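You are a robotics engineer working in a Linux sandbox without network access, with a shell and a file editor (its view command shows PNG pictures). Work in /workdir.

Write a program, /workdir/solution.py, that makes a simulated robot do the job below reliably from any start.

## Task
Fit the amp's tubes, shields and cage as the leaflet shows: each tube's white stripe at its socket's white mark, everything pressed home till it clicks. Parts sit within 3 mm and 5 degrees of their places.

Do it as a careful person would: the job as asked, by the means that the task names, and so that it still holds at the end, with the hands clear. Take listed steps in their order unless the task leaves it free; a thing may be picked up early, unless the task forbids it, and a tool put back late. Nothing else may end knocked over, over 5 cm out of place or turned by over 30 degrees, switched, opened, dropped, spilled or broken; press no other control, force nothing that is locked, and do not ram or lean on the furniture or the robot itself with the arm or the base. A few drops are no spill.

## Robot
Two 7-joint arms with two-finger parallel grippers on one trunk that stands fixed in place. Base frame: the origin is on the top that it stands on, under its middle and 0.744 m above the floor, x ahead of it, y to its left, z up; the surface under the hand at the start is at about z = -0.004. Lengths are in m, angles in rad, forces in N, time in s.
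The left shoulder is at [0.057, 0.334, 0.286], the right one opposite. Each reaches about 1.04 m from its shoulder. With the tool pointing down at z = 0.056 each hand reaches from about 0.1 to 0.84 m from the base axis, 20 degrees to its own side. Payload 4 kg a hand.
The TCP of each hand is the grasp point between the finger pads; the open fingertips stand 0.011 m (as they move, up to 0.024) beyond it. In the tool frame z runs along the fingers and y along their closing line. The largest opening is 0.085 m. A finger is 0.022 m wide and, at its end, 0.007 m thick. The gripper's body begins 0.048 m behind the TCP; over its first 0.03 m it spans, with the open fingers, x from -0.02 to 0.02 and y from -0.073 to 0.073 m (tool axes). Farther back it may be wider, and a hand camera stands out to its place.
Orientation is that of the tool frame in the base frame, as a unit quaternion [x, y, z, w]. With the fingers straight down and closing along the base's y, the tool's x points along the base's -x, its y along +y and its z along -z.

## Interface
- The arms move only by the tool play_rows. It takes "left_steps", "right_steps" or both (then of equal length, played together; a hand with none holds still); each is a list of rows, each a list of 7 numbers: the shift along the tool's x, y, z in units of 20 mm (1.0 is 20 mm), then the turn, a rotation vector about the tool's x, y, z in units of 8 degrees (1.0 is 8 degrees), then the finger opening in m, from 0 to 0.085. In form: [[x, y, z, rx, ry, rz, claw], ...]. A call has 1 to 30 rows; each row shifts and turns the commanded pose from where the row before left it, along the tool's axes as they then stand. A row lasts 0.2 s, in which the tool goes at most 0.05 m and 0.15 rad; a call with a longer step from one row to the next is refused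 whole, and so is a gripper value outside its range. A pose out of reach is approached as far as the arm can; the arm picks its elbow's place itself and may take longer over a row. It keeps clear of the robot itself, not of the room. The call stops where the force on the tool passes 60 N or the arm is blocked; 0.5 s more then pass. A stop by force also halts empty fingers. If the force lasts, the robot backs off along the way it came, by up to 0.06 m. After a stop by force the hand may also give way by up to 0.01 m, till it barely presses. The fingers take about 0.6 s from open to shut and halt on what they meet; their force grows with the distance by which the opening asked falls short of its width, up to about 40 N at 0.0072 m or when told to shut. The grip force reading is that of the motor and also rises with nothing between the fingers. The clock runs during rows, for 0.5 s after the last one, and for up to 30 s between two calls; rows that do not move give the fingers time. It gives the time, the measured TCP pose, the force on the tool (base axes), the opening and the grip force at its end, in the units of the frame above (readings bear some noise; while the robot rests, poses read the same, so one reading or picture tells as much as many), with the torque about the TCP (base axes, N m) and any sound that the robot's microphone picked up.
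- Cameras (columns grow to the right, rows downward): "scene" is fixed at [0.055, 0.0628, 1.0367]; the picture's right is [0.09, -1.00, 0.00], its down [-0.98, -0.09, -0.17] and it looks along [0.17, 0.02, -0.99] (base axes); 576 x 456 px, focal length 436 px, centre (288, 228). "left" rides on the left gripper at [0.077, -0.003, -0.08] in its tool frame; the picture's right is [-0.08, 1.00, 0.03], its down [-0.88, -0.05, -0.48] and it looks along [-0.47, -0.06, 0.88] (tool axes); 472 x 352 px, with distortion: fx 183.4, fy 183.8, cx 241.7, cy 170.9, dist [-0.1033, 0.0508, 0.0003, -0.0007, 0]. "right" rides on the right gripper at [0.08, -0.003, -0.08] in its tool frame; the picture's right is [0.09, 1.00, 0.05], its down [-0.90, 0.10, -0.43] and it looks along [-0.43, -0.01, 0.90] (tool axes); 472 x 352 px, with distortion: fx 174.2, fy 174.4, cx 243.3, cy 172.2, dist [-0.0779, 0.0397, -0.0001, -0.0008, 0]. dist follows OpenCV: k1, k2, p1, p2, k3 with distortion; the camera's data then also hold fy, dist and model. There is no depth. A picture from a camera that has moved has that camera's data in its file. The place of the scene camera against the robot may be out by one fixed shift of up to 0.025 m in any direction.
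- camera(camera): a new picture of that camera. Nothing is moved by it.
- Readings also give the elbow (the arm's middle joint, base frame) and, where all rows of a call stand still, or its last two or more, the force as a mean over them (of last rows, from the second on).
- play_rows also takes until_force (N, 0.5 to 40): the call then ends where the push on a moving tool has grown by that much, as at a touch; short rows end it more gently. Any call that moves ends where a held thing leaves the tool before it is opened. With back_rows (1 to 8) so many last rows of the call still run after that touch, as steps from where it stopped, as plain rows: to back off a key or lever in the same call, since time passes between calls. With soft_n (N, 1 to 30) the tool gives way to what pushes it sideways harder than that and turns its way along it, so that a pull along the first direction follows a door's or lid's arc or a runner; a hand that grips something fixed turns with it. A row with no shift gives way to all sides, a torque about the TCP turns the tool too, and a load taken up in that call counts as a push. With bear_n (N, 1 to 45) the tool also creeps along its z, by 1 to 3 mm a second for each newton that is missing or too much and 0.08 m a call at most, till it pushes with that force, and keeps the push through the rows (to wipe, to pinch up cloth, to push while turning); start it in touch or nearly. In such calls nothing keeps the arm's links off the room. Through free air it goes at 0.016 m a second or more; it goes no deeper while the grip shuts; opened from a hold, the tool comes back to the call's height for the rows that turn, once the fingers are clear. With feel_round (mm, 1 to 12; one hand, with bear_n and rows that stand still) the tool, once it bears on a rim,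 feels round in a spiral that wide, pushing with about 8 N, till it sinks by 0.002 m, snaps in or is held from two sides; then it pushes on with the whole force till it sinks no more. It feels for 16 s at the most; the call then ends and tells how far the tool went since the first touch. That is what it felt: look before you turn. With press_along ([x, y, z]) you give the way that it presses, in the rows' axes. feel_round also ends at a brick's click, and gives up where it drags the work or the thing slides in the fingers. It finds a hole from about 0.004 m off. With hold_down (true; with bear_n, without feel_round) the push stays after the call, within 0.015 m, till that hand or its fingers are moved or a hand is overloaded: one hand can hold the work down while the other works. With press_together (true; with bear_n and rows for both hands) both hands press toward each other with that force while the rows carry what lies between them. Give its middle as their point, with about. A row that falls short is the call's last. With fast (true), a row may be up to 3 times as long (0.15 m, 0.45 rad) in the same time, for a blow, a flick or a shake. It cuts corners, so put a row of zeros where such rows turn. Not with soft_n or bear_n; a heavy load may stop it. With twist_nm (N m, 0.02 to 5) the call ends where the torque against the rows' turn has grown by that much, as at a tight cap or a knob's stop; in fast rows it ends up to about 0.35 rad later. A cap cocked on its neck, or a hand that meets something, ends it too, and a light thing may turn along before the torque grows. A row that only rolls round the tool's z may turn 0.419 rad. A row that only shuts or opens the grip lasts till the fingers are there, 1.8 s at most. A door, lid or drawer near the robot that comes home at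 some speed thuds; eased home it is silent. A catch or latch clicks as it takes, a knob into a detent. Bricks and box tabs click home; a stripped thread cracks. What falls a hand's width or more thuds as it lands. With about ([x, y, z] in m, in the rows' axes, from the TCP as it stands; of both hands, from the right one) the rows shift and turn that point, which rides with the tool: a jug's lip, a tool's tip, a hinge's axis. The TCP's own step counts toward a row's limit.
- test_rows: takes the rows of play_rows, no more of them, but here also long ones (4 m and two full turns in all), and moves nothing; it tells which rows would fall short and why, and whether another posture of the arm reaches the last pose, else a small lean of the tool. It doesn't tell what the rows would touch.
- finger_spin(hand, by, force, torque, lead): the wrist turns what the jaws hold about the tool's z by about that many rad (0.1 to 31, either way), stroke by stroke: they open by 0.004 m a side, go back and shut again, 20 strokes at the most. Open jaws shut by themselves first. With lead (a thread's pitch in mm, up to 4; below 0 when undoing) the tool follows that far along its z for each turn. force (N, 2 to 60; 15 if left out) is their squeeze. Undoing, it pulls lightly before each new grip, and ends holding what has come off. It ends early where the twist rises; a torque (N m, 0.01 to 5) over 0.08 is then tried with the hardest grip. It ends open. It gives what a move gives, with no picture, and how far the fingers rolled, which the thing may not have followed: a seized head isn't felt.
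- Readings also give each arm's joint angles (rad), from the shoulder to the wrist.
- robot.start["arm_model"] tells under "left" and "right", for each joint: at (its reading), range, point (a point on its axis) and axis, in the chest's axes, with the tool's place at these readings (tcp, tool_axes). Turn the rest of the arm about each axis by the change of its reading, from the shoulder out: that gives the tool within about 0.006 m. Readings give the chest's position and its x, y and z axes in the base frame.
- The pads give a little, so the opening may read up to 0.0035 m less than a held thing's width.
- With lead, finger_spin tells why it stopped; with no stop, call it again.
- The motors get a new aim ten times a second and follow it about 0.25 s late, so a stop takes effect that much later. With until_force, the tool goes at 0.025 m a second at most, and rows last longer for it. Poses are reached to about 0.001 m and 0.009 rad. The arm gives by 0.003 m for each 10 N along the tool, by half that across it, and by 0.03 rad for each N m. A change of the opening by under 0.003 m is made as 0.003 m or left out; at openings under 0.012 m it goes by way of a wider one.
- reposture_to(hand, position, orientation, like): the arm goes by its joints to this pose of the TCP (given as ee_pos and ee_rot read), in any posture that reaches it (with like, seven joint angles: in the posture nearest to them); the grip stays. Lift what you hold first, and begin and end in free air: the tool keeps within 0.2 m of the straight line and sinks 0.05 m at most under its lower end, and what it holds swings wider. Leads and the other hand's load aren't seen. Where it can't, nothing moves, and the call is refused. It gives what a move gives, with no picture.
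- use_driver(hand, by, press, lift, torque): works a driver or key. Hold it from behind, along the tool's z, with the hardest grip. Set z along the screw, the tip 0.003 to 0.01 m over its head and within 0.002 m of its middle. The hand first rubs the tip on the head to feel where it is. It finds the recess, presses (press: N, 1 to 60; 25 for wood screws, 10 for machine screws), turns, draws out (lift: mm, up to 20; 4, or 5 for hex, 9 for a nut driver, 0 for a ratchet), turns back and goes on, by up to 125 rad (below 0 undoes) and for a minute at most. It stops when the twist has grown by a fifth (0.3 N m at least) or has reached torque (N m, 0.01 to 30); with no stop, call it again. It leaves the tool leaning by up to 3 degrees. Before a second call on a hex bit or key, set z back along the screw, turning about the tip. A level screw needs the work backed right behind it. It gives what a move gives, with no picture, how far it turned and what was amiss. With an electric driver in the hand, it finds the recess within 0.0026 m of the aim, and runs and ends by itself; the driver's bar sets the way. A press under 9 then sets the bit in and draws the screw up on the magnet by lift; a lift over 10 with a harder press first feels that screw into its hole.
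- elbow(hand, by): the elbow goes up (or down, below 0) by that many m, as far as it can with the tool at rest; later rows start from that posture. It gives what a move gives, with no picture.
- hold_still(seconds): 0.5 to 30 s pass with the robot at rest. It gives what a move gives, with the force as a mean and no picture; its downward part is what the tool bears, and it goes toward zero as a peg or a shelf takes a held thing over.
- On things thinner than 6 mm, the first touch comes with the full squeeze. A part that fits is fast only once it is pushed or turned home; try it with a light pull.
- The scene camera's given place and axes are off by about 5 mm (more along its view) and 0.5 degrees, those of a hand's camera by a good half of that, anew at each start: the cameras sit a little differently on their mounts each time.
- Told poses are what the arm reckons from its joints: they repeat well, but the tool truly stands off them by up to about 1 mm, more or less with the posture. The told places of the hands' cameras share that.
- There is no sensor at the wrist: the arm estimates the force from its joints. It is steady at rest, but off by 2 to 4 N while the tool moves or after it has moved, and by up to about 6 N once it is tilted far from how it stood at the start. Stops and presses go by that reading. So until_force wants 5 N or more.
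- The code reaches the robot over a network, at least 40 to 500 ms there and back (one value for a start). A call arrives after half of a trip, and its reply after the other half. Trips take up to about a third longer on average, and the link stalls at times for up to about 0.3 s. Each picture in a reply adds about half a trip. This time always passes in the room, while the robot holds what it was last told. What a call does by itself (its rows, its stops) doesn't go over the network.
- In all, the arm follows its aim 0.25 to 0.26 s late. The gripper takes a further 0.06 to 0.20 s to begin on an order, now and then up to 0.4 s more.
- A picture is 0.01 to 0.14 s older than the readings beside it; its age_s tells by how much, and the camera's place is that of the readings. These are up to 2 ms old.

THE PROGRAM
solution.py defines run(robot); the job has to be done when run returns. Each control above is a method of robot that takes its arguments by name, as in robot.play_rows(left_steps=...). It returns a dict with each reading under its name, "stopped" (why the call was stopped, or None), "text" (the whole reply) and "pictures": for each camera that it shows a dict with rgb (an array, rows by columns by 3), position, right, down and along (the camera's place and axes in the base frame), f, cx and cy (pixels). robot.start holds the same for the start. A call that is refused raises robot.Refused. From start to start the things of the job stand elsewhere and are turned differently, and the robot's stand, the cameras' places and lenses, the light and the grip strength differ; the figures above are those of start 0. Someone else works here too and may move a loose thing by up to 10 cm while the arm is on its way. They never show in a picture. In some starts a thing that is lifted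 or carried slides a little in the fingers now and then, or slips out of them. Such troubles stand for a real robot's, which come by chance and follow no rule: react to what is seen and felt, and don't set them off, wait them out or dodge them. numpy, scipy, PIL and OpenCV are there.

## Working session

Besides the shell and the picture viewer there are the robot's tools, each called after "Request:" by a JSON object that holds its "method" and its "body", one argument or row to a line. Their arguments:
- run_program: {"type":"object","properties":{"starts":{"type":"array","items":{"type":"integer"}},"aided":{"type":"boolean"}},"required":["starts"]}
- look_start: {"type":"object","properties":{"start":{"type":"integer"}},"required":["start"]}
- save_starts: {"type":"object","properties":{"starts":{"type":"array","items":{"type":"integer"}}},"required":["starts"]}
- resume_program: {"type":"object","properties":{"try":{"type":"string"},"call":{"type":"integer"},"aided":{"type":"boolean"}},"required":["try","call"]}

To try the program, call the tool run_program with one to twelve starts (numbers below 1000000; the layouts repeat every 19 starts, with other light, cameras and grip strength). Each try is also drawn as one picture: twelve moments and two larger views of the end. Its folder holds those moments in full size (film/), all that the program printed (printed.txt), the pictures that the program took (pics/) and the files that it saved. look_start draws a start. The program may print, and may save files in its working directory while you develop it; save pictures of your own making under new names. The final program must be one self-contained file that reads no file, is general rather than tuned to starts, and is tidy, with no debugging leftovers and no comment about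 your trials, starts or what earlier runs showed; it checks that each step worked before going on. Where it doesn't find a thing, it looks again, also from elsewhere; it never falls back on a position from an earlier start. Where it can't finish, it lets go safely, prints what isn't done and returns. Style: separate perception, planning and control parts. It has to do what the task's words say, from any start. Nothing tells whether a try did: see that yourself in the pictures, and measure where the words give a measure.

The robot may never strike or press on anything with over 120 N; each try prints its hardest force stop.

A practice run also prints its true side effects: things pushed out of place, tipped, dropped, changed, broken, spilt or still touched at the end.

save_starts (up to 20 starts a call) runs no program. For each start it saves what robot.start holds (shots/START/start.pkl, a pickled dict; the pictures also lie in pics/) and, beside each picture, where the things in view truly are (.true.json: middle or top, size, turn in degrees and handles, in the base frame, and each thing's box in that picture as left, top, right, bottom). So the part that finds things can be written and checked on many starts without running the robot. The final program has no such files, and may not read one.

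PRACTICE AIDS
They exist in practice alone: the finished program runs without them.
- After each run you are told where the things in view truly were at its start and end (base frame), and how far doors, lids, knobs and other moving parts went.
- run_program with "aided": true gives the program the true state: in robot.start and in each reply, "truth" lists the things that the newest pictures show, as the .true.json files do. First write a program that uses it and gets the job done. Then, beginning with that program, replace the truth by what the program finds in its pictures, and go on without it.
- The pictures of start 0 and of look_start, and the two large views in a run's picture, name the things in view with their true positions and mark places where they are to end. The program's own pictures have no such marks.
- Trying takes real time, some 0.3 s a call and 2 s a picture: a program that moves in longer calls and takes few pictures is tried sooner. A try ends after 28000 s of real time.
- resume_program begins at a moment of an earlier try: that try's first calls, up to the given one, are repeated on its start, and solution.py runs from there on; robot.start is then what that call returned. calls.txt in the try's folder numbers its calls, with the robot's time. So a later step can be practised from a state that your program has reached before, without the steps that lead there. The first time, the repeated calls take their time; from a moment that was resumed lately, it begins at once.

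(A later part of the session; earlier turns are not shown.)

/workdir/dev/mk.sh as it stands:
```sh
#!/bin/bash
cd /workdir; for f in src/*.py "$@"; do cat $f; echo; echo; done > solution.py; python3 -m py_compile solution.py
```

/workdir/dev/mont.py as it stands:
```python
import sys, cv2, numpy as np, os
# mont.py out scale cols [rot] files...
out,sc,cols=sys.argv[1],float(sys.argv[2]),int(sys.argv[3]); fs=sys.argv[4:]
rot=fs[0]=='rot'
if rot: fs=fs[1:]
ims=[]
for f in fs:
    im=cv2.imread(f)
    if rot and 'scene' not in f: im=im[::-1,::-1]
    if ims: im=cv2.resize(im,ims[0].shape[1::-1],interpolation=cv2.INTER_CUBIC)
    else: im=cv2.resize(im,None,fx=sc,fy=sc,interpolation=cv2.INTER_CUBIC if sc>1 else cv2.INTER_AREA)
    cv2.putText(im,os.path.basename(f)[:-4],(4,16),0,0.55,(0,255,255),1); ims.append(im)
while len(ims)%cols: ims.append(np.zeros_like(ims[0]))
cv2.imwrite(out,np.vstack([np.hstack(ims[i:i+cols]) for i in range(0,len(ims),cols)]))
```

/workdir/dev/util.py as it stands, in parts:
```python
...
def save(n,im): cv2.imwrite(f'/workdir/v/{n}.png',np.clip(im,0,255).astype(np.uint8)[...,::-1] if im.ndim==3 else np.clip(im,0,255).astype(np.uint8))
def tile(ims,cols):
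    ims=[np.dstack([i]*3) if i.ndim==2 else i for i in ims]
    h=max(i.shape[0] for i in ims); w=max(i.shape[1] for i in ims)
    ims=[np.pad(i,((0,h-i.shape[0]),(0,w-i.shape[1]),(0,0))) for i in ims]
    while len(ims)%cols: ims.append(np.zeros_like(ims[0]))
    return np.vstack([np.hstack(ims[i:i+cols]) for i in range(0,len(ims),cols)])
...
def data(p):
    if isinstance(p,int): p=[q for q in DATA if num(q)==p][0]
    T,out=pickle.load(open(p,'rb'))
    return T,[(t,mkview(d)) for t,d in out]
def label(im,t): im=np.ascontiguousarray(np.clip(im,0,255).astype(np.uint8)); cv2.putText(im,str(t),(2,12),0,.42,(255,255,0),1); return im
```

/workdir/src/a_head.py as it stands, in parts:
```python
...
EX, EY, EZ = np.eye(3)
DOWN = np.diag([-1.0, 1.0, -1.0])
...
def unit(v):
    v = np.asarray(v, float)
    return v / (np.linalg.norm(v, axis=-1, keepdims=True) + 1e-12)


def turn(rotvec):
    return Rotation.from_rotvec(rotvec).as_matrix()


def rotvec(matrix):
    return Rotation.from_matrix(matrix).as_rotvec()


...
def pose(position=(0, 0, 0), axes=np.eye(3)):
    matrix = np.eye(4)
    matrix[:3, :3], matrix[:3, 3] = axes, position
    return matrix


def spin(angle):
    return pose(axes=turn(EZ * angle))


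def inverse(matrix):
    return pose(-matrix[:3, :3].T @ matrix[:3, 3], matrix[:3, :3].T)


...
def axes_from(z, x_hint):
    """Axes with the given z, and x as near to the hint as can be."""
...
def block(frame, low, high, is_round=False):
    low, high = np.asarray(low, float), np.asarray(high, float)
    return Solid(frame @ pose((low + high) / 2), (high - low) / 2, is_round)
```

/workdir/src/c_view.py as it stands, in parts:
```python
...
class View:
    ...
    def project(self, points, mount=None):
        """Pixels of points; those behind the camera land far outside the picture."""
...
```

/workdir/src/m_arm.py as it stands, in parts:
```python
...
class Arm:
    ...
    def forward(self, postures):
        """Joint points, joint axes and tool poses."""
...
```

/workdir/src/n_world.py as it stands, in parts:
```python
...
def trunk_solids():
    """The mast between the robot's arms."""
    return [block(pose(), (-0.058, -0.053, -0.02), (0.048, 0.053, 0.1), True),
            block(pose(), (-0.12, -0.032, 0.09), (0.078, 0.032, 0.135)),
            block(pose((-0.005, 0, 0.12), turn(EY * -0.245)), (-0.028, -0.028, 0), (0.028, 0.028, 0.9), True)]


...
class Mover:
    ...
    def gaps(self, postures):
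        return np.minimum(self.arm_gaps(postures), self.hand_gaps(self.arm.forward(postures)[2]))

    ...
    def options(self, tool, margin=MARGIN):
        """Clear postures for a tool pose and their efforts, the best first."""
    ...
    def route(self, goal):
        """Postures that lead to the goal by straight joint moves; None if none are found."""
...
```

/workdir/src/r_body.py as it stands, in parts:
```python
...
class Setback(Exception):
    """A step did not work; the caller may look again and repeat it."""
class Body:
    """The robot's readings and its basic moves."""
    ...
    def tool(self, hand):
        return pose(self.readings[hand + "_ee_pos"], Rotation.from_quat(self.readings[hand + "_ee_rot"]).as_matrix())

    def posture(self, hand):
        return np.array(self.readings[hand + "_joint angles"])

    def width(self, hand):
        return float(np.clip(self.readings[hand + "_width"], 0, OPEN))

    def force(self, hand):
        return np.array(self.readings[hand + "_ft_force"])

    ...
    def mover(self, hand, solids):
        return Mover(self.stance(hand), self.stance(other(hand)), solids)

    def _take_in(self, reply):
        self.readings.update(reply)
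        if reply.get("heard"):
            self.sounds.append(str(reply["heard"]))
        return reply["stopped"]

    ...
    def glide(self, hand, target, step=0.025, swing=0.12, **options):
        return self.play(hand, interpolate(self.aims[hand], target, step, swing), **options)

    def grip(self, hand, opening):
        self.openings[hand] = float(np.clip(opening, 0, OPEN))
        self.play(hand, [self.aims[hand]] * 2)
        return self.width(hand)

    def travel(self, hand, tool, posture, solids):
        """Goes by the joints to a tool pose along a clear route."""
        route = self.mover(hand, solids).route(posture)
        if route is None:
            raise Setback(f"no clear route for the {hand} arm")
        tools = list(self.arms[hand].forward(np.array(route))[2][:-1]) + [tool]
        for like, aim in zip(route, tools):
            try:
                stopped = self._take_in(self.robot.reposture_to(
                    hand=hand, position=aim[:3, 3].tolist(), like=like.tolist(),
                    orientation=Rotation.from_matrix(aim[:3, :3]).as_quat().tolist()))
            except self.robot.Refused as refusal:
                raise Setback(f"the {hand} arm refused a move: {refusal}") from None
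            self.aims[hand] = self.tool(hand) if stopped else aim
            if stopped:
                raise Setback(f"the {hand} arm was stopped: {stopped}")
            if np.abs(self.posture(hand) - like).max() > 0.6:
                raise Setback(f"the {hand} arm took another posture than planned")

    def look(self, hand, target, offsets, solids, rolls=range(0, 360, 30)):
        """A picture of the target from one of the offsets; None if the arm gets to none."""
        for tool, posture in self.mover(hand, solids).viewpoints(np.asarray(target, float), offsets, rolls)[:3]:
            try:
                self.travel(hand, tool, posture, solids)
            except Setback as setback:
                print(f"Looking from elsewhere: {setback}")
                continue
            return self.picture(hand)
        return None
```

View /workdir/start0/pics/000_scene.png

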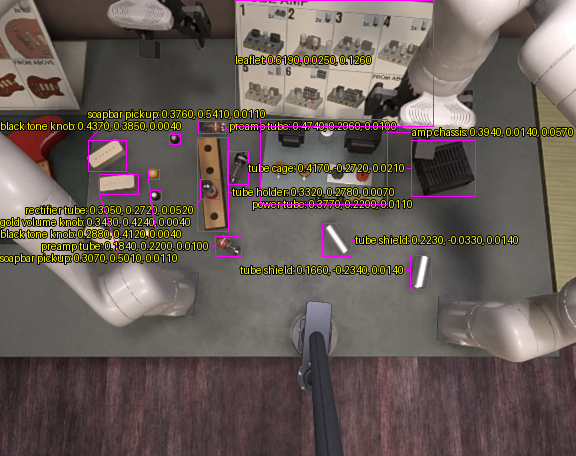

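```bash
cd /workdir/dev && cat > m5.py <<'E'
from util import *
ims=[]
for n in (2,5,11):
    T,vs=data(n)
    for t,v in vs[:2]: ims.append(label(v.rgb,f'{n} {v.camera}'))
save('a',tile(ims,2))
E
python3 m5.py
```

```text
(no output)
```

View /workdir/v/a.png

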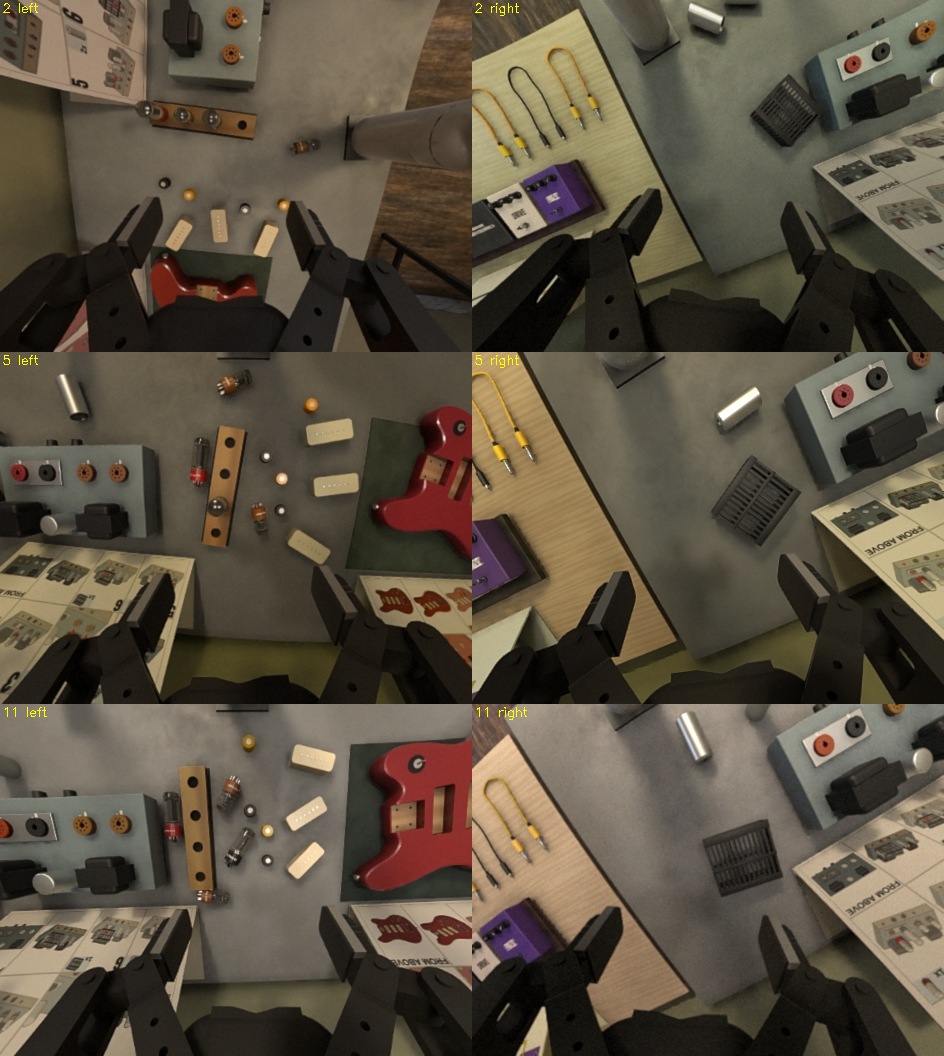

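```bash
cd /workdir/dev && cat exp_base.py; python3 -c "
from util import *
T,vs=data(0)
for k in T:
    print(k,T[k][0])
"; cat ../runs/009_start0/log.txt | head -20
```

```text
import time
np.set_printoptions(precision=4,suppress=True,linewidth=170)
class X:
    def __init__(s,robot):
        s.r=robot; s.st=dict(robot.start); d=s.st
        if 'arm_model' not in d:
            import pickle; d0=pickle.load(open('/workdir/shots/0/start.pkl','rb')); d['arm_model']=d0['arm_model']; print('no arm model')
        if 'left_ee_pos' not in d: d.update(robot.hold_still(seconds=0.5))
        ch=pose(d['chest position'],np.array(d['chest axes']).T)
        s.arm={h:Arm(d['arm_model'][h],ch) for h in HANDS}; s.w={h:(0.085 if d[h+'_finger_force']<5 else 0) for h in HANDS}
    def T(s,h): return pose(s.st[h+'_ee_pos'],Rotation.from_quat(s.st[h+'_ee_rot']).as_matrix())
    def q(s,h): return np.array(s.st[h+'_joint angles'])
    def rep(s,h,r,tag,T=None):
        s.st.update(r); e=''
        if T is not None: D=inverse(T)@s.T(h); e=f'err {np.round(D[:3,3]*1e3,1)} {np.degrees(rotvec(D[:3,:3])).round(2)}'
        extra=[l for l in r['text'].split('\n') if not l.startswith(('left_','right_','chest','t:','left joints','right joints'))]
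        print(tag,h[0],r['t'],r[h+'_ee_pos'],e,'F',r[h+'_ft_force'],'M',r[h+'_wrist_torque'],'w',r[h+'_width'],r[h+'_finger_force'],r['stopped'],extra,{k:v for k,v in r.items() if not k.startswith(('left','right','chest')) and k not in('t','text','stopped','pictures','truth')} or '')
    def rows(s,h,T,step=0.04,ang=0.13,w=None):
        T0=s.T(h); rv=rotvec(T0[:3,:3].T@T[:3,:3]); dp=T[:3,3]-T0[:3,3]
        n=int(max(1,np.ceil(np.linalg.norm(dp)/step),np.ceil(np.linalg.norm(rv)/ang)))
        rows=[];Rc=T0[:3,:3]
        for i in range(n):
            rows.append([float(x) for x in list(Rc.T@dp/n/0.02)+list(np.degrees(rv/n)/8)+[s.w[h]]]); Rc=Rc@turn(rv/n)
        return rows
    def line(s,h,T,step=0.04,**kw):
        rows=s.rows(h,T,step)
        for i in range(0,len(rows),30):
            r=s.r.play_rows(**{h+'_steps':rows[i:i+30]},**kw)
            if r['stopped']: break
        s.rep(h,r,'line',T); return r
    def still(s,h,n,**kw):
        r=s.r.play_rows(**{h+'_steps':[[0]*6+[s.w[h]]]*n},**kw); s.rep(h,r,'still'); return r
    def grip(s,h,w):
        s.w[h]=w; r=s.r.play_rows(**{h+'_steps':[[0]*6+[w]]*2}); s.rep(h,r,'grip'); return r
    def go(s,h,T,q=None):
        if q is None:
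            Q=s.arm[h].postures(T); el=s.arm[h].forward(Q)[0][:,3]
            q=Q[np.argmin(np.abs(Q-s.q(h)).sum(1)*.3-el[:,2]*5)]
        try: r=s.r.reposture_to(hand=h,position=T[:3,3].tolist(),orientation=Rotation.from_matrix(T[:3,:3]).as_quat().tolist(),like=q.tolist())
        except s.r.Refused as e: print('REFUSED',e); return
        s.rep(h,r,'go',T); print('   dq',s.q(h)-q)
    def snap(s,c): return s.r.camera(camera=c)
    def truth(s,name,c='scene'):
        r=s.snap(c); t=[t for t in r['truth'] if name in t['name']]; print('TRUTH',[(x['centre'],x['yaw'],x['tilt'],x['foot_top_z']) for x in t]); return t
preamp tube {'name': 'preamp tube', 'centre': [0.184, 0.22, 0.01], 'size': [0.028, 0.028, 0.068], 'yaw': -36.0, 'tilt': 92, 'foot_top_z': [-0.007, 0.027]}
power tube {'name': 'power tube', 'centre': [0.377, 0.22, 0.011], 'size': [0.03, 0.03, 0.085], 'yaw': -109.0, 'tilt': 91, 'foot_top_z': [-0.009, 0.031]}
rectifier tube {'name': 'rectifier tube', 'centre': [0.305, 0.272, 0.052], 'size': [0.031, 0.031, 0.091], 'yaw': 63.0, 'tilt': 0, 'foot_top_z': [0.006, 0.097]}
tube shield {'name': 'tube shield', 'centre': [0.223, -0.033, 0.014], 'size': [0.035, 0.035, 0.073], 'yaw': 39.0, 'tilt': 90, 'foot_top_z': [-0.004, 0.031]}
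tube cage {'name': 'tube cage', 'centre': [0.417, -0.272, 0.021], 'size': [0.11, 0.05, 0.1], 'yaw': 110.0, 'tilt': 90, 'foot_top_z': [-0.004, 0.046]}
black tone knob {'name': 'black tone knob', 'centre': [0.437, 0.385, 0.004], 'size': [0.024, 0.024, 0.015], 'yaw': -61.0, 'tilt': 0, 'foot_top_z': [-0.004, 0.011]}
amp chassis {'name': 'amp chassis', 'centre': [0.394, 0.014, 0.057], 'size': [0.284, 0.175, 0.122], 'yaw': -90.0, 'tilt': 0, 'foot_top_z': [-0.004, 0.118]}
tube holder {'name': 'tube holder', 'centre': [0.332, 0.278, 0.007], 'size': [0.057, 0.227, 0.021], 'yaw': -78.0, 'tilt': 0, 'foot_top_z': [-0.004, 0.017]}
gold volume knob {'name': 'gold volume knob', 'centre': [0.343, 0.424, 0.004], 'size': [0.024, 0.024, 0.015], 'yaw': -95.0, 'tilt': 0, 'foot_top_z': [-0.004, 0.011]}
leaflet {'name': 'leaflet', 'centre': [0.619, 0.025, 0.126], 'size': [0.412, 0.189, 0.26], 'yaw': -90.0, 'tilt': 0, 'foot_top_z': [-0.004, 0.256]}
soapbar pickup {'name': 'soapbar pickup', 'centre': [0.376, 0.541, 0.011], 'size': [0.034, 0.084, 0.03], 'yaw': 41.0, 'tilt': 0, 'foot_top_z': [-0.004, 0.026]}
over left True t=1.5 real=1.1 cpu=0.1 [-0.731  0.63  -1.264  1.491  0.471  1.723  2.52 ]
over right True t=4.3 real=1.6 cpu=0.1 [-0.209  0.276 -0.014  1.585 -0.126  1.506  2.744]
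survey left True t=6.3 real=1.2 cpu=0.1 [-0.665  0.874 -0.97   1.344  0.515  1.513  2.253]
survey left True t=8.8 real=1.3 cpu=0.1 [-0.813  0.719 -1.187  1.812  0.59   1.398  2.489]
survey left True t=11.0 real=1.3 cpu=0.0 [-0.693  0.623 -1.517  2.196  0.56   1.295  2.424]
survey left True t=15.6 real=2.2 cpu=0.0 [-0.557  0.578 -1.614  2.292  0.351  0.934  1.253]
survey left True t=17.8 real=1.2 cpu=0.1 [-0.934  0.621 -1.477  2.171  0.391  0.967  1.258]
survey left True t=20.1 real=1.2 cpu=0.1 [-0.88   0.668 -1.285  1.974  0.429  0.923  0.929]
cal left True t=25.0 real=2.5 cpu=0.1 [-0.279  0.661 -1.306  2.196  1.115  0.82   0.86 ]
cal left True t=31.2 real=2.9 cpu=0.1 [ 0.056  0.73  -1.227  2.185  1.421  0.817 -0.101]
cal left True t=37.9 real=3.2 cpu=0.0 [-0.122  0.901 -1.319  1.693  0.777  1.269  1.459]
cal left True t=51.5 real=5.6 cpu=0.0 [ 0.368  0.897 -1.339  2.217  1.501  1.314 -2.33 ]
cal left True t=56.8 real=2.6 cpu=0.0 [ 0.84   0.668 -0.387  1.525  0.546  1.244 -2.815]
cal left True t=63.4 real=3.2 cpu=0.1 [ 0.754  0.255 -0.014  2.41  -0.019 -0.044 -2.335]
preamp tube0 left True t=69.1 real=2.7 cpu=0.1 [ 1.269  0.478  0.534  2.307 -0.19   0.71  -2.758]
preamp tube0 left True t=76.6 real=3.6 cpu=0.0 [ 1.314  0.447  0.49   2.339 -0.209  0.78  -0.593]
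preamp tube0 left True t=85.8 real=4.3 cpu=0.1 [ 0.435  0.604  0.892  2.377 -0.737  1.08  -2.075]
preamp tube0 left True t=101.3 real=7.1 cpu=0.1 [ 1.121  0.483 -0.014  2.293  0.346  0.826  1.463]
preamp tube1 left True t=112.0 real=5.1 cpu=0.1 [ 0.738  0.483  0.522  2.288 -0.194  0.201 -0.7  ]
preamp tube1 left True t=117.6 real=2.8 cpu=0.0 [ 0.651  0.464  0.567  2.279 -0.709  0.154 -2.196]
```

```bash
cd /workdir/dev && cat > m6.py <<'E'
from util import *
import sys
n=int(sys.argv[1])
T,vs=data(n); ims=[]
for t,v in vs:
    if t[-1].isdigit():
        c=T[t[:-1]][int(t[-1])]['centre']; px=v.project(np.array(c))
        r=70 if 'cage' in t else 58
        M=np.array([[2*58/r,0,116-px[0]*2*58/r],[0,2*58/r,116-px[1]*2*58/r]])
        ims.append(label(cv2.warpAffine(v.rgb,M,(232,232),flags=cv2.INTER_CUBIC),t))
save('a',tile(ims,8)[:, :] if len(sys.argv)>2 else tile(ims,4))
E
python3 m6.py 11
```

```text
(no output)
```

View /workdir/v/a.png

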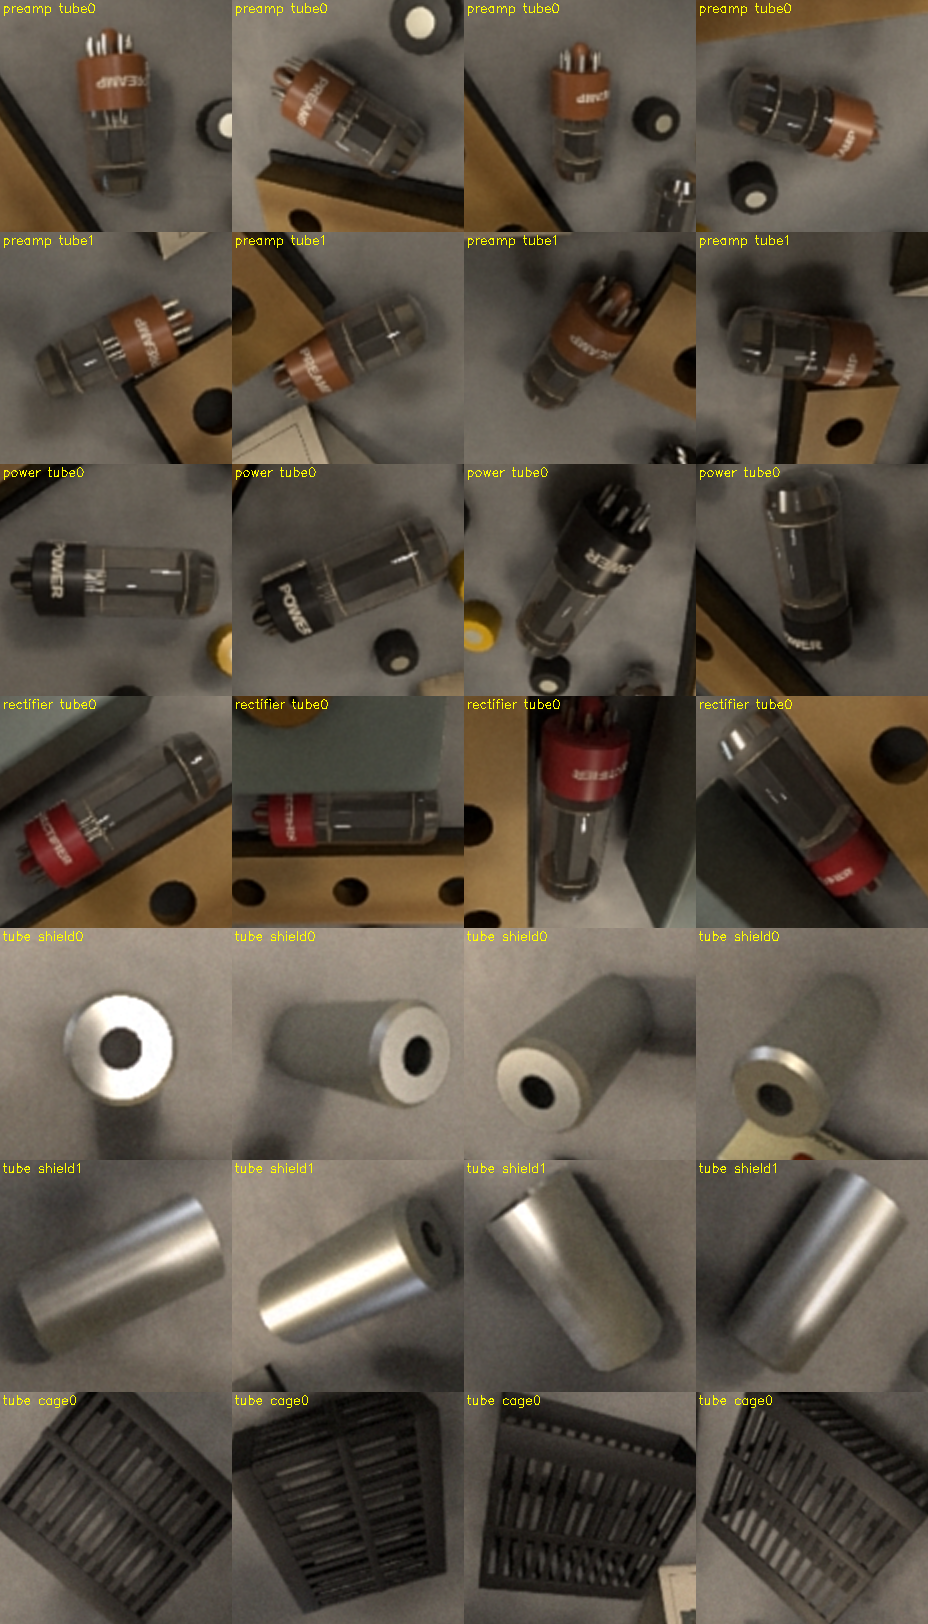

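```bash
cd /workdir && cat > dev/e3.py <<'E'
np.set_printoptions(precision=4,suppress=True,linewidth=170)
def run(robot):
    b=Body(robot); T={}
    for t in robot.start['truth']: T.setdefault(t['name'],[]).append(t)
    def fr(t): return pose([*t['centre'][:2],t['foot_top_z'][0]])@spin(np.radians(t['yaw']+90))
    a=T['amp chassis'][0]; s=a['size'][0]/.3; A=fr(a); z0=A[2,3]; L=fr(T['leaflet'][0]); k=T['leaflet'][0]['size'][0]/.412
    solids=trunk_solids()+[block(pose(),(-1,-2,-1),(2,2,z0+.04)),block(A,s*np.array([-.095,-.15,0]),s*np.array([.095,.15,.076])),block(A,s*np.array([0.01,-.15,0]),s*np.array([.095,.15,.13])),
       block(L@pose([-.095*k,0,0],turn(EY*.42)),(0,-.21*k,0),(.1,.21*k,.29*k)),block(pose(),(L[0,3]+.11,-2,-1),(2,2,2)),block(pose(),(.42,.56,0),(1,2,.3))]
    def go(h,tool):
        q,e=b.mover(h,solids).options(tool); b.travel(h,tool,q[0],solids)
    def rep(tag,h,tool):
        D=inverse(tool)@b.tool(h)
        print(tag,h,np.round(D[:3,3]*1e3,1),np.degrees(rotvec(D[:3,:3])).round(1),b.force('left'),b.force('right'),b.width('left'),b.width('right'),b.readings['stopped'])
    t=T['rectifier tube'][0]; top=np.array([*t['centre'][:2],t['foot_top_z'][1]])
    b.grip('left',.055); go('left',pose(top+.08*EZ,DOWN)); b.glide('left',pose(top-.003*EZ,DOWN)); b.grip('left',0); b.glide('left',pose(top+.1*EZ,DOWN))
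    ax=unit([0,1,1]); C=np.array([.24,0,.2])
    for roll,gap in ((0,.013),(np.pi/2,.013),(np.pi/2,.005)):
        B=pose(C,axes_from(-ax,-EZ))@spin(roll)
        go('left',B)
        At=pose(C-ax*(.024+gap+.011),axes_from(unit([0,1,-1]),-ax))
        b.grip('right',.05); go('right',At@pose([0,0,-.08]))
        print(b.glide('right',At)); rep('in','right',At)
        b.grip('right',0); rep('shut','right',At)
        robot.camera(camera='left'); robot.camera(camera='right'); robot.camera(camera='scene')
        b.grip('left',.05); print(b.glide('left',B@pose([0,0,-.06]))); print(b.glide('left',B)); rep('back','left',B)
        b.grip('left',0); rep('shut','left',B); b.grip('right',.05); b.glide('right',At@pose([0,0,-.08]))
        robot.camera(camera='right')
E
dev/mk.sh dev/e3.py
```

```text
(no output)
```

Request:
{"method": "run_program", "body": {
  "starts": [0],
  "aided": true
}}

```text
start 0: the program crashed; ended at 9 s after 5 calls; force stops 0; side effects: amp rectifier is still touched; picture: runs/012_start0/film.png
truly, at the start (base frame, m): preamp tube middle [0.184, 0.22, 0.01], turned -36.0 degrees; preamp tube middle [0.474, 0.296, 0.01], turned 171.0 degrees; power tube middle [0.377, 0.22, 0.011], turned -109.0 degrees; rectifier tube middle [0.305, 0.272, 0.052], turned 63.0 degrees; tube shield middle [0.223, -0.033, 0.014], turned 39.0 degrees; tube shield middle [0.166, -0.234, 0.014], turned -9.0 degrees; tube cage middle [0.417, -0.272, 0.021], turned 110.0 degrees; black tone knob middle [0.437, 0.385, 0.004], turned -61.0 degrees; amp chassis middle [0.394, 0.014, 0.057], turned -90.0 degrees; tube holder middle [0.332, 0.278, 0.007], turned -78.0 degrees; gold volume knob middle [0.343, 0.424, 0.004], turned -95.0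 degrees; leaflet middle [0.619, 0.025, 0.126], turned -90.0 degrees; black tone knob middle [0.288, 0.412, 0.004], turned -110.0 degrees; soapbar pickup middle [0.376, 0.541, 0.011], turned 41.0 degrees; soapbar pickup middle [0.307, 0.501, 0.011], turned 13.0 degrees
truly, at the end (base frame, m): preamp tube middle [0.184, 0.22, 0.01], turned -36.0 degrees; preamp tube middle [0.474, 0.296, 0.01], turned 171.0 degrees; power tube middle [0.377, 0.22, 0.011], turned -109.0 degrees; rectifier tube middle [0.305, 0.271, 0.155], turned 63.0 degrees; tube shield middle [0.223, -0.033, 0.014], turned 39.0 degrees; tube shield middle [0.166, -0.234, 0.014], turned -9.0 degrees; tube cage middle [0.417, -0.272, 0.021], turned 110.0 degrees; tube holder middle [0.332, 0.278, 0.007], turned -78.0 degrees; black tone knob middle [0.288, 0.412, 0.004], turned -110.0 degrees; gold volume knob middle [0.343, 0.424, 0.004], turned -95.0 degrees; black tone knob middle [0.437, 0.385, 0.004], turned -61.0 degrees; gold volume knob middle [0.194, 0.417, 0.004], turned -122.0 degrees; soapbar pickup middle [0.307, 0.501, 0.011], turned 13.0 degrees; amp chassis middle [0.394, 0.014, 0.057], turned -90.0 degrees; soapbar pickup middle [0.176, 0.515, 0.011], turned -21.0 degrees; soapbar pickup middle [0.376, 0.541, 0.011], turned 41.0 degrees
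Traceback (most recent call last):
  File "solution.py", line 833, in run
    go('left',B)
    ~~^^^^^^^^^^
  File "solution.py", line 824, in go
    q,e=b.mover(h,solids).options(tool); b.travel(h,tool,q[0],solids)
                                                         ~^^^
IndexError: index 0 is out of bounds for axis 0 with size 0
```

```bash
cd /workdir && sed -i 's/C=np.array(\[.24,0,.2\])/C=np.array([.32,0,.27])/' dev/e3.py && dev/mk.sh dev/e3.py
```

```text
(no output)
```

Request:
{"method": "run_program", "body": {
  "starts": [0],
  "aided": true
}}

```text
start 0: the program crashed; ended at 39 s after 21 calls; force stops 0; side effects: amp rectifier is still touched; picture: runs/013_start0/film.png
truly, at the start (base frame, m): preamp tube middle [0.184, 0.22, 0.01], turned -36.0 degrees; preamp tube middle [0.474, 0.296, 0.01], turned 171.0 degrees; power tube middle [0.377, 0.22, 0.011], turned -109.0 degrees; rectifier tube middle [0.305, 0.272, 0.052], turned 63.0 degrees; tube shield middle [0.223, -0.033, 0.014], turned 39.0 degrees; tube shield middle [0.166, -0.234, 0.014], turned -9.0 degrees; tube cage middle [0.417, -0.272, 0.021], turned 110.0 degrees; black tone knob middle [0.437, 0.385, 0.004], turned -61.0 degrees; amp chassis middle [0.394, 0.014, 0.057], turned -90.0 degrees; tube holder middle [0.332, 0.278, 0.007], turned -78.0 degrees; gold volume knob middle [0.343, 0.424, 0.004], turned -95.0 degrees; leaflet middle [0.619, 0.025, 0.126], turned -90.0 degrees; black tone knob middle [0.288, 0.412, 0.004], turned -110.0 degrees; soapbar pickup middle [0.376, 0.541, 0.011], turned 41.0 degrees; soapbar pickup middle [0.307, 0.501, 0.011], turned 13.0 degrees
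truly, at the end (base frame, m): preamp tube middle [0.184, 0.22, 0.01], turned -36.0 degrees; preamp tube middle [0.474, 0.296, 0.01], turned 171.0 degrees; power tube middle [0.377, 0.22, 0.011], turned -109.0 degrees; rectifier tube middle [0.32, -0.03, 0.24], turned -20.0 degrees; tube shield middle [0.223, -0.033, 0.014], turned 39.0 degrees; tube shield middle [0.166, -0.234, 0.014], turned -9.0 degrees; tube cage middle [0.417, -0.272, 0.021], turned 110.0 degrees; amp chassis middle [0.394, 0.014, 0.057], turned -90.0 degrees; leaflet middle [0.619, 0.025, 0.126], turned -90.0 degrees; tube holder middle [0.332, 0.278, 0.007], turned -78.0 degrees
None
in right [ 0.3  0.5 -0.4] [-0.2  0.2 -0.2] [ 0.7  0.1 -3.7] [ 0.   3.9 -0.8] 0.0288 0.05 None
shut right [ 0.4  0.4 -0.1] [-0.1  0.2 -0.1] [ 2.4  0.6 -4.1] [-0.6  4.2 -0.8] 0.0288 0.0302 None
None
None
back left [-0.4 -0.7  0.1] [-0.3  0.2  0. ] [-0.8 -0.2 -2.2] [ 0.5  4.  -0.9] 0.0497 0.0302 None
shut left [-0.1  0.3 -0.4] [-0.3  0.   0. ] [ 1.6  0.4 -2.5] [-1.1  3.2 -0.6] 0.0288 0.0302 None
Traceback (most recent call last):
  File "solution.py", line 833, in run
    go('left',B)
    ~~^^^^^^^^^^
  File "solution.py", line 824, in go
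    q,e=b.mover(h,solids).options(tool); b.travel(h,tool,q[0],solids)
                                         ~~~~~~~~^^^^^^^^^^^^^^^^^^^^
  File "solution.py", line 796, in travel
    raise Setback(f"the {hand} arm refused a move: {refusal}") from None
<run_path>.Setback: the left arm refused a move: it found no way there; nothing moved
```

```bash
cd /workdir && python3 - <<'E'
s=open('dev/e3.py').read()
s=s.replace("""        go('left',B)
""","""        for k in range(6):
            try: go('left',B); print('ok',k,b.mover('left',[]).gaps(b.posture('left')[None])); break
            except Setback as e:
                print(e,b.posture('left'),b.mover('left',solids).options(B)[0][0],b.mover('left',[]).gaps(b.posture('left')[None])); b.glide('right',b.aims['right']@pose([0,0,-.02]))
        else: b.glide('left',B)
""")
open('dev/e3.py','w').write(s)
E
dev/mk.sh dev/e3.py
```

```text
(no output)
```

Request:
{"method": "run_program", "body": {
  "starts": [0],
  "aided": true
}}

```text
start 0: the program ran to its end; ended at 87 s after 74 calls; force stops 0; side effects: amp rectifier is still touched; picture: runs/014_start0/film.png
truly, at the start (base frame, m): preamp tube middle [0.184, 0.22, 0.01], turned -36.0 degrees; preamp tube middle [0.474, 0.296, 0.01], turned 171.0 degrees; power tube middle [0.377, 0.22, 0.011], turned -109.0 degrees; rectifier tube middle [0.305, 0.272, 0.052], turned 63.0 degrees; tube shield middle [0.223, -0.033, 0.014], turned 39.0 degrees; tube shield middle [0.166, -0.234, 0.014], turned -9.0 degrees; tube cage middle [0.417, -0.272, 0.021], turned 110.0 degrees; black tone knob middle [0.437, 0.385, 0.004], turned -61.0 degrees; amp chassis middle [0.394, 0.014, 0.057], turned -90.0 degrees; tube holder middle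 [0.332, 0.278, 0.007], turned -78.0 degrees; gold volume knob middle [0.343, 0.424, 0.004], turned -95.0 degrees; leaflet middle [0.619, 0.025, 0.126], turned -90.0 degrees; black tone knob middle [0.288, 0.412, 0.004], turned -110.0 degrees; soapbar pickup middle [0.376, 0.541, 0.011], turned 41.0 degrees; soapbar pickup middle [0.307, 0.501, 0.011], turned 13.0 degrees
truly, at the end (base frame, m): preamp tube middle [0.184, 0.22, 0.01], turned -36.0 degrees; preamp tube middle [0.474, 0.296, 0.01], turned 171.0 degrees; power tube middle [0.377, 0.22, 0.011], turned -109.0 degrees; rectifier tube middle [0.321, -0.029, 0.239], turned -46.0 degrees; tube shield middle [0.223, -0.033, 0.014], turned 39.0 degrees; tube shield middle [0.166, -0.234, 0.014], turned -9.0 degrees; tube cage middle [0.417, -0.272, 0.021], turned 110.0 degrees; amp chassis middle [0.394, 0.014, 0.057], turned -90.0 degrees; leaflet middle [0.619, 0.025, 0.126], turned -90.0 degrees; tube holder middle [0.332, 0.278, 0.007], turned -78.0 degrees
1092 -1.9409  2.1695  1.156   0.8165 -1.8096] [0.06]
the left arm refused a move: it found no way there; nothing moved [-0.442  1.248 -2.058  2.175  1.267  1.005  2.798] [-0.5181  1.1092 -1.9409  2.1695  1.156   0.8165 -1.8096] [0.06]
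the left arm refused a move: it found no way there; nothing moved [-0.442  1.248 -2.058  2.175  1.267  1.005  2.798] [-0.5181  1.1092 -1.9409  2.1695  1.156   0.8165 -1.8096] [0.06]
the left arm refused a move: it found no way there; nothing moved [-0.442  1.248 -2.058  2.175  1.267  1.005  2.798] [-0.5181  1.1092 -1.9409  2.1695  1.156   0.8165 -1.8096] [0.06]
None
in right [0.1 0.2 0.7] [-0.1 -0.2 -0.1] [ 0.3  0.6 -3.1] [ 2.1  2.7 -1.6] 0.0288 0.05 None
shut right [0.4 0.4 0.3] [-0.1 -0.2 -0.1] [ 2.   1.  -3.6] [ 0.7  1.8 -1. ] 0.0288 0.031 None
None
None
back left [-0.7 -0.1  0.2] [  0.   -0.  -61.9] [-1.5 -0.5 -2.3] [ 2.   2.8 -1.2] 0.0497 0.031 None
shut left [ 0.  -0.1  0.2] [ -0.1   0.2 -61.9] [-0.4 -0.4 -1.7] [ 1.4  3.4 -1. ] 0.0288 0.031 None
the left arm refused a move: it found no way there; nothing moved [ 0.112  1.712 -2.717  2.187  1.517  1.962  3.06 ] [-0.5181  1.1092 -1.9409  2.1695  1.156   0.8165 -1.8096] [0.0456]
the left arm refused a move: it found no way there; nothing moved [ 0.112  1.712 -2.717  2.189  1.517  1.962  3.06 ] [-0.5181  1.1092 -1.9409  2.1695  1.156   0.8165 -1.8096] [0.06]
the left arm refused a move: it found no way there; nothing moved [ 0.112  1.712 -2.717  2.189  1.517  1.962  3.06 ] [-0.5181  1.1092 -1.9409  2.1695  1.156   0.8165 -1.8096] [0.06]
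the left arm refused a move: it found no way there; nothing moved [ 0.112  1.712 -2.717  2.189  1.517  1.962  3.06 ] [-0.5181  1.1092 -1.9409  2.1695  1.156   0.8165 -1.8096] [0.06]
the left arm refused a move: it found no way there; nothing moved [ 0.112  1.712 -2.717  2.189  1.517  1.962  3.06 ] [-0.5181  1.1092 -1.9409  2.1695  1.156   0.8165 -1.8096] [0.06]
the left arm refused a move: it found no way there; nothing moved [ 0.112  1.712 -2.717  2.189  1.517  1.962  3.06 ] [-0.5181  1.1092 -1.9409  2.1695  1.156   0.8165 -1.8096] [0.06]
None
in right [ 0.4  0.7 -0.3] [ 0.2 -0.2 -0.2] [-1.2 -0.2 -2.1] [ 1.7  1.2 -1.6] 0.0288 0.0497 None
shut right [ 0.4  0.3 -0.7] [-0.1 -0.2  0. ] [ 0.3  0.3 -2. ] [ 0.2  1.7 -0.8] 0.0288 0.0288 None
None
None
back left [ 0.1 -0.1  0.1] [  0.1   0.1 -61.8] [ 0.3 -0.1 -1.1] [ 1.5  2.2 -1.7] 0.0497 0.0288 None
shut left [ 0.2 -0.1  0.3] [  0.    0.1 -61.9] [ 0.5  0.1 -0.8] [ 1.4  2.  -1.7] 0.0288 0.0288 None
```

```bash
cd /workdir && grep -l refused runs/0{09,10,11}*/printed.txt | head; grep -h refused runs/0{09,10,11}*/printed.txt | sort | uniq -c; python3 - <<'E'
s=open('src/r_body.py').read()
a=s.index("        tools = list(self.arms[hand].forward(np.array(route))")
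b=s.index("    def look(")
s=s[:a]+'''        for like in route[:-1]:
            self._swing(hand, like)
        self._swing(hand, route[-1], tool)

    def _swing(self, hand, like, aim=None, halvings=3):
        """One straight move of the joints; in halves where the arm won't take it whole."""
        aim = self.arms[hand].forward(like)[2][0] if aim is None else aim
        try:
            stopped = self._take_in(self.robot.reposture_to(
                hand=hand, position=aim[:3, 3].tolist(), like=like.tolist(),
                orientation=Rotation.from_matrix(aim[:3, :3]).as_quat().tolist()))
        except self.robot.Refused as refusal:
            print("REFUSED", refusal, self.posture(hand), like)  # DEV
            if not halvings:
                raise Setback(f"the {hand} arm refused a move: {refusal}") from None
            self._swing(hand, (self.posture(hand) + like) / 2, None, halvings - 1)
            self._swing(hand, like, aim, halvings - 1)
            return
        self.aims[hand] = self.tool(hand) if stopped else aim
        if stopped:
            raise Setback(f"the {hand} arm was stopped: {stopped}")
        if np.abs(self.posture(hand) - like).max() > 0.6:
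            raise Setback(f"the {hand} arm took another posture than planned")

'''+s[b:]
open('src/r_body.py','w').write(s)
E
dev/mk.sh dev/e3.py
```

```text
(no output)
```

Request:
{"method": "run_program", "body": {
  "starts": [0],
  "aided": true
}}

```text
start 0: the program ran to its end; ended at 84 s after 52 calls; force stops 0; side effects: amp rectifier is still touched; picture: runs/015_start0/film.png
truly, at the start (base frame, m): preamp tube middle [0.184, 0.22, 0.01], turned -36.0 degrees; preamp tube middle [0.474, 0.296, 0.01], turned 171.0 degrees; power tube middle [0.377, 0.22, 0.011], turned -109.0 degrees; rectifier tube middle [0.305, 0.272, 0.052], turned 63.0 degrees; tube shield middle [0.223, -0.033, 0.014], turned 39.0 degrees; tube shield middle [0.166, -0.234, 0.014], turned -9.0 degrees; tube cage middle [0.417, -0.272, 0.021], turned 110.0 degrees; black tone knob middle [0.437, 0.385, 0.004], turned -61.0 degrees; amp chassis middle [0.394, 0.014, 0.057], turned -90.0 degrees; tube holder middle [0.332, 0.278, 0.007], turned -78.0 degrees; gold volume knob middle [0.343, 0.424, 0.004], turned -95.0 degrees; leaflet middle [0.619, 0.025, 0.126], turned -90.0 degrees; black tone knob middle [0.288, 0.412, 0.004], turned -110.0 degrees; soapbar pickup middle [0.376, 0.541, 0.011], turned 41.0 degrees; soapbar pickup middle [0.307, 0.501, 0.011], turned 13.0 degrees
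truly, at the end (base frame, m): preamp tube middle [0.184, 0.22, 0.01], turned -36.0 degrees; preamp tube middle [0.474, 0.296, 0.01], turned 171.0 degrees; power tube middle [0.377, 0.22, 0.011], turned -109.0 degrees; rectifier tube middle [0.321, -0.03, 0.239], turned -126.0 degrees; tube shield middle [0.223, -0.033, 0.014], turned 39.0 degrees; tube shield middle [0.166, -0.234, 0.014], turned -9.0 degrees; tube cage middle [0.417, -0.272, 0.021], turned 110.0 degrees; amp chassis middle [0.394, 0.014, 0.057], turned -90.0 degrees; leaflet middle [0.619, 0.025, 0.126], turned -90.0 degrees; tube holder middle [0.332, 0.278, 0.007], turned -78.0 degrees
ok 0 [0.0577]
None
in right [ 0.4  0.3 -0.1] [-0.1  0.  -0. ] [ 0.8  0.1 -3.5] [-0.5  3.8 -0.5] 0.0288 0.05 None
shut right [0.4 0.7 0.1] [ 0.   0.  -0.1] [ 0.9  0.4 -3.7] [-0.7  3.4 -0.2] 0.0288 0.0302 None
None
None
back left [ 0.1 -0.4  0.5] [ 0.2 -0.1  0.1] [-1.2  0.3 -1.6] [-0.5  3.7 -0.6] 0.0497 0.0302 None
shut left [ 0.2  0.1 -0.1] [-0.  -0.2  0.1] [-0.1  0.3 -1.7] [-1.2  3.6 -0.6] 0.0288 0.0302 None
REFUSED it found no way there; nothing moved [-0.442  1.248 -2.058  2.175  1.267  1.005  2.798] [-0.5181  1.1092 -1.9409  2.1695  1.156   0.8165 -1.8096]
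ok 0 [0.045]
None
in right [0.4 0.1 0.7] [-0.1  0.  -0. ] [ 0.5 -0.9 -3.1] [ 2.   2.3 -0.3] 0.0288 0.05 None
shut right [0.  0.4 0.1] [ 0.  -0.  -0.2] [ 1.6 -0.4 -3.4] [-0.2  1.7  0.7] 0.0288 0.0302 None
None
None
back left [-0.5 -0.4  0.1] [ 0.2 -0.2 -0.2] [-0.6  0.5 -2.3] [1.1 2.1 0.2] 0.0497 0.0302 None
shut left [-0.3 -0.5 -0.4] [ 0.2 -0.1 -0.1] [-0.4  0.9 -2.5] [1.3 1.8 0.1] 0.0288 0.0302 None
ok 0 [0.0452]
None
in right [0.1 0.7 0.5] [ 0.  -0.  -0.2] [-0.5  0.4 -2.4] [ 0.9  1.1 -1.2] 0.0288 0.05 None
shut right [0.2 0.5 0.1] [ 0.   0.  -0.1] [-0.7  1.8 -2.4] [ 0.8 -0.3 -1. ] 0.0288 0.0284 None
None
None
back left [-0.4 -0.3  0.1] [ 0.1 -0.2 -0.2] [ 0.1  0.5 -2.1] [ 1.2  1.5 -1.6] 0.0497 0.0284 None
shut left [-0.1 -0.5 -0.4] [ 0.1 -0.1 -0.1] [-0.3  0.2 -1.4] [ 1.   1.6 -1.4] 0.0288 0.0284 None
```

```bash
cd /workdir && ls runs/015_start0/pics/*.png | head -20; python3 dev/mont.py v/a.png 1.5 2 $(ls runs/015_start0/pics/*.png | grep -v scene | sed -n '3,8p')
```

```text
runs/015_start0/pics/000_left.png
runs/015_start0/pics/000_right.png
runs/015_start0/pics/000_scene.png
runs/015_start0/pics/014_left.png
runs/015_start0/pics/015_right.png
runs/015_start0/pics/016_scene.png
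runs/015_start0/pics/024_right.png
runs/015_start0/pics/034_left.png
runs/015_start0/pics/036_right.png
runs/015_start0/pics/037_scene.png
runs/015_start0/pics/045_right.png
runs/015_start0/pics/052_left.png
runs/015_start0/pics/053_right.png
runs/015_start0/pics/054_scene.png
runs/015_start0/pics/062_right.png
```

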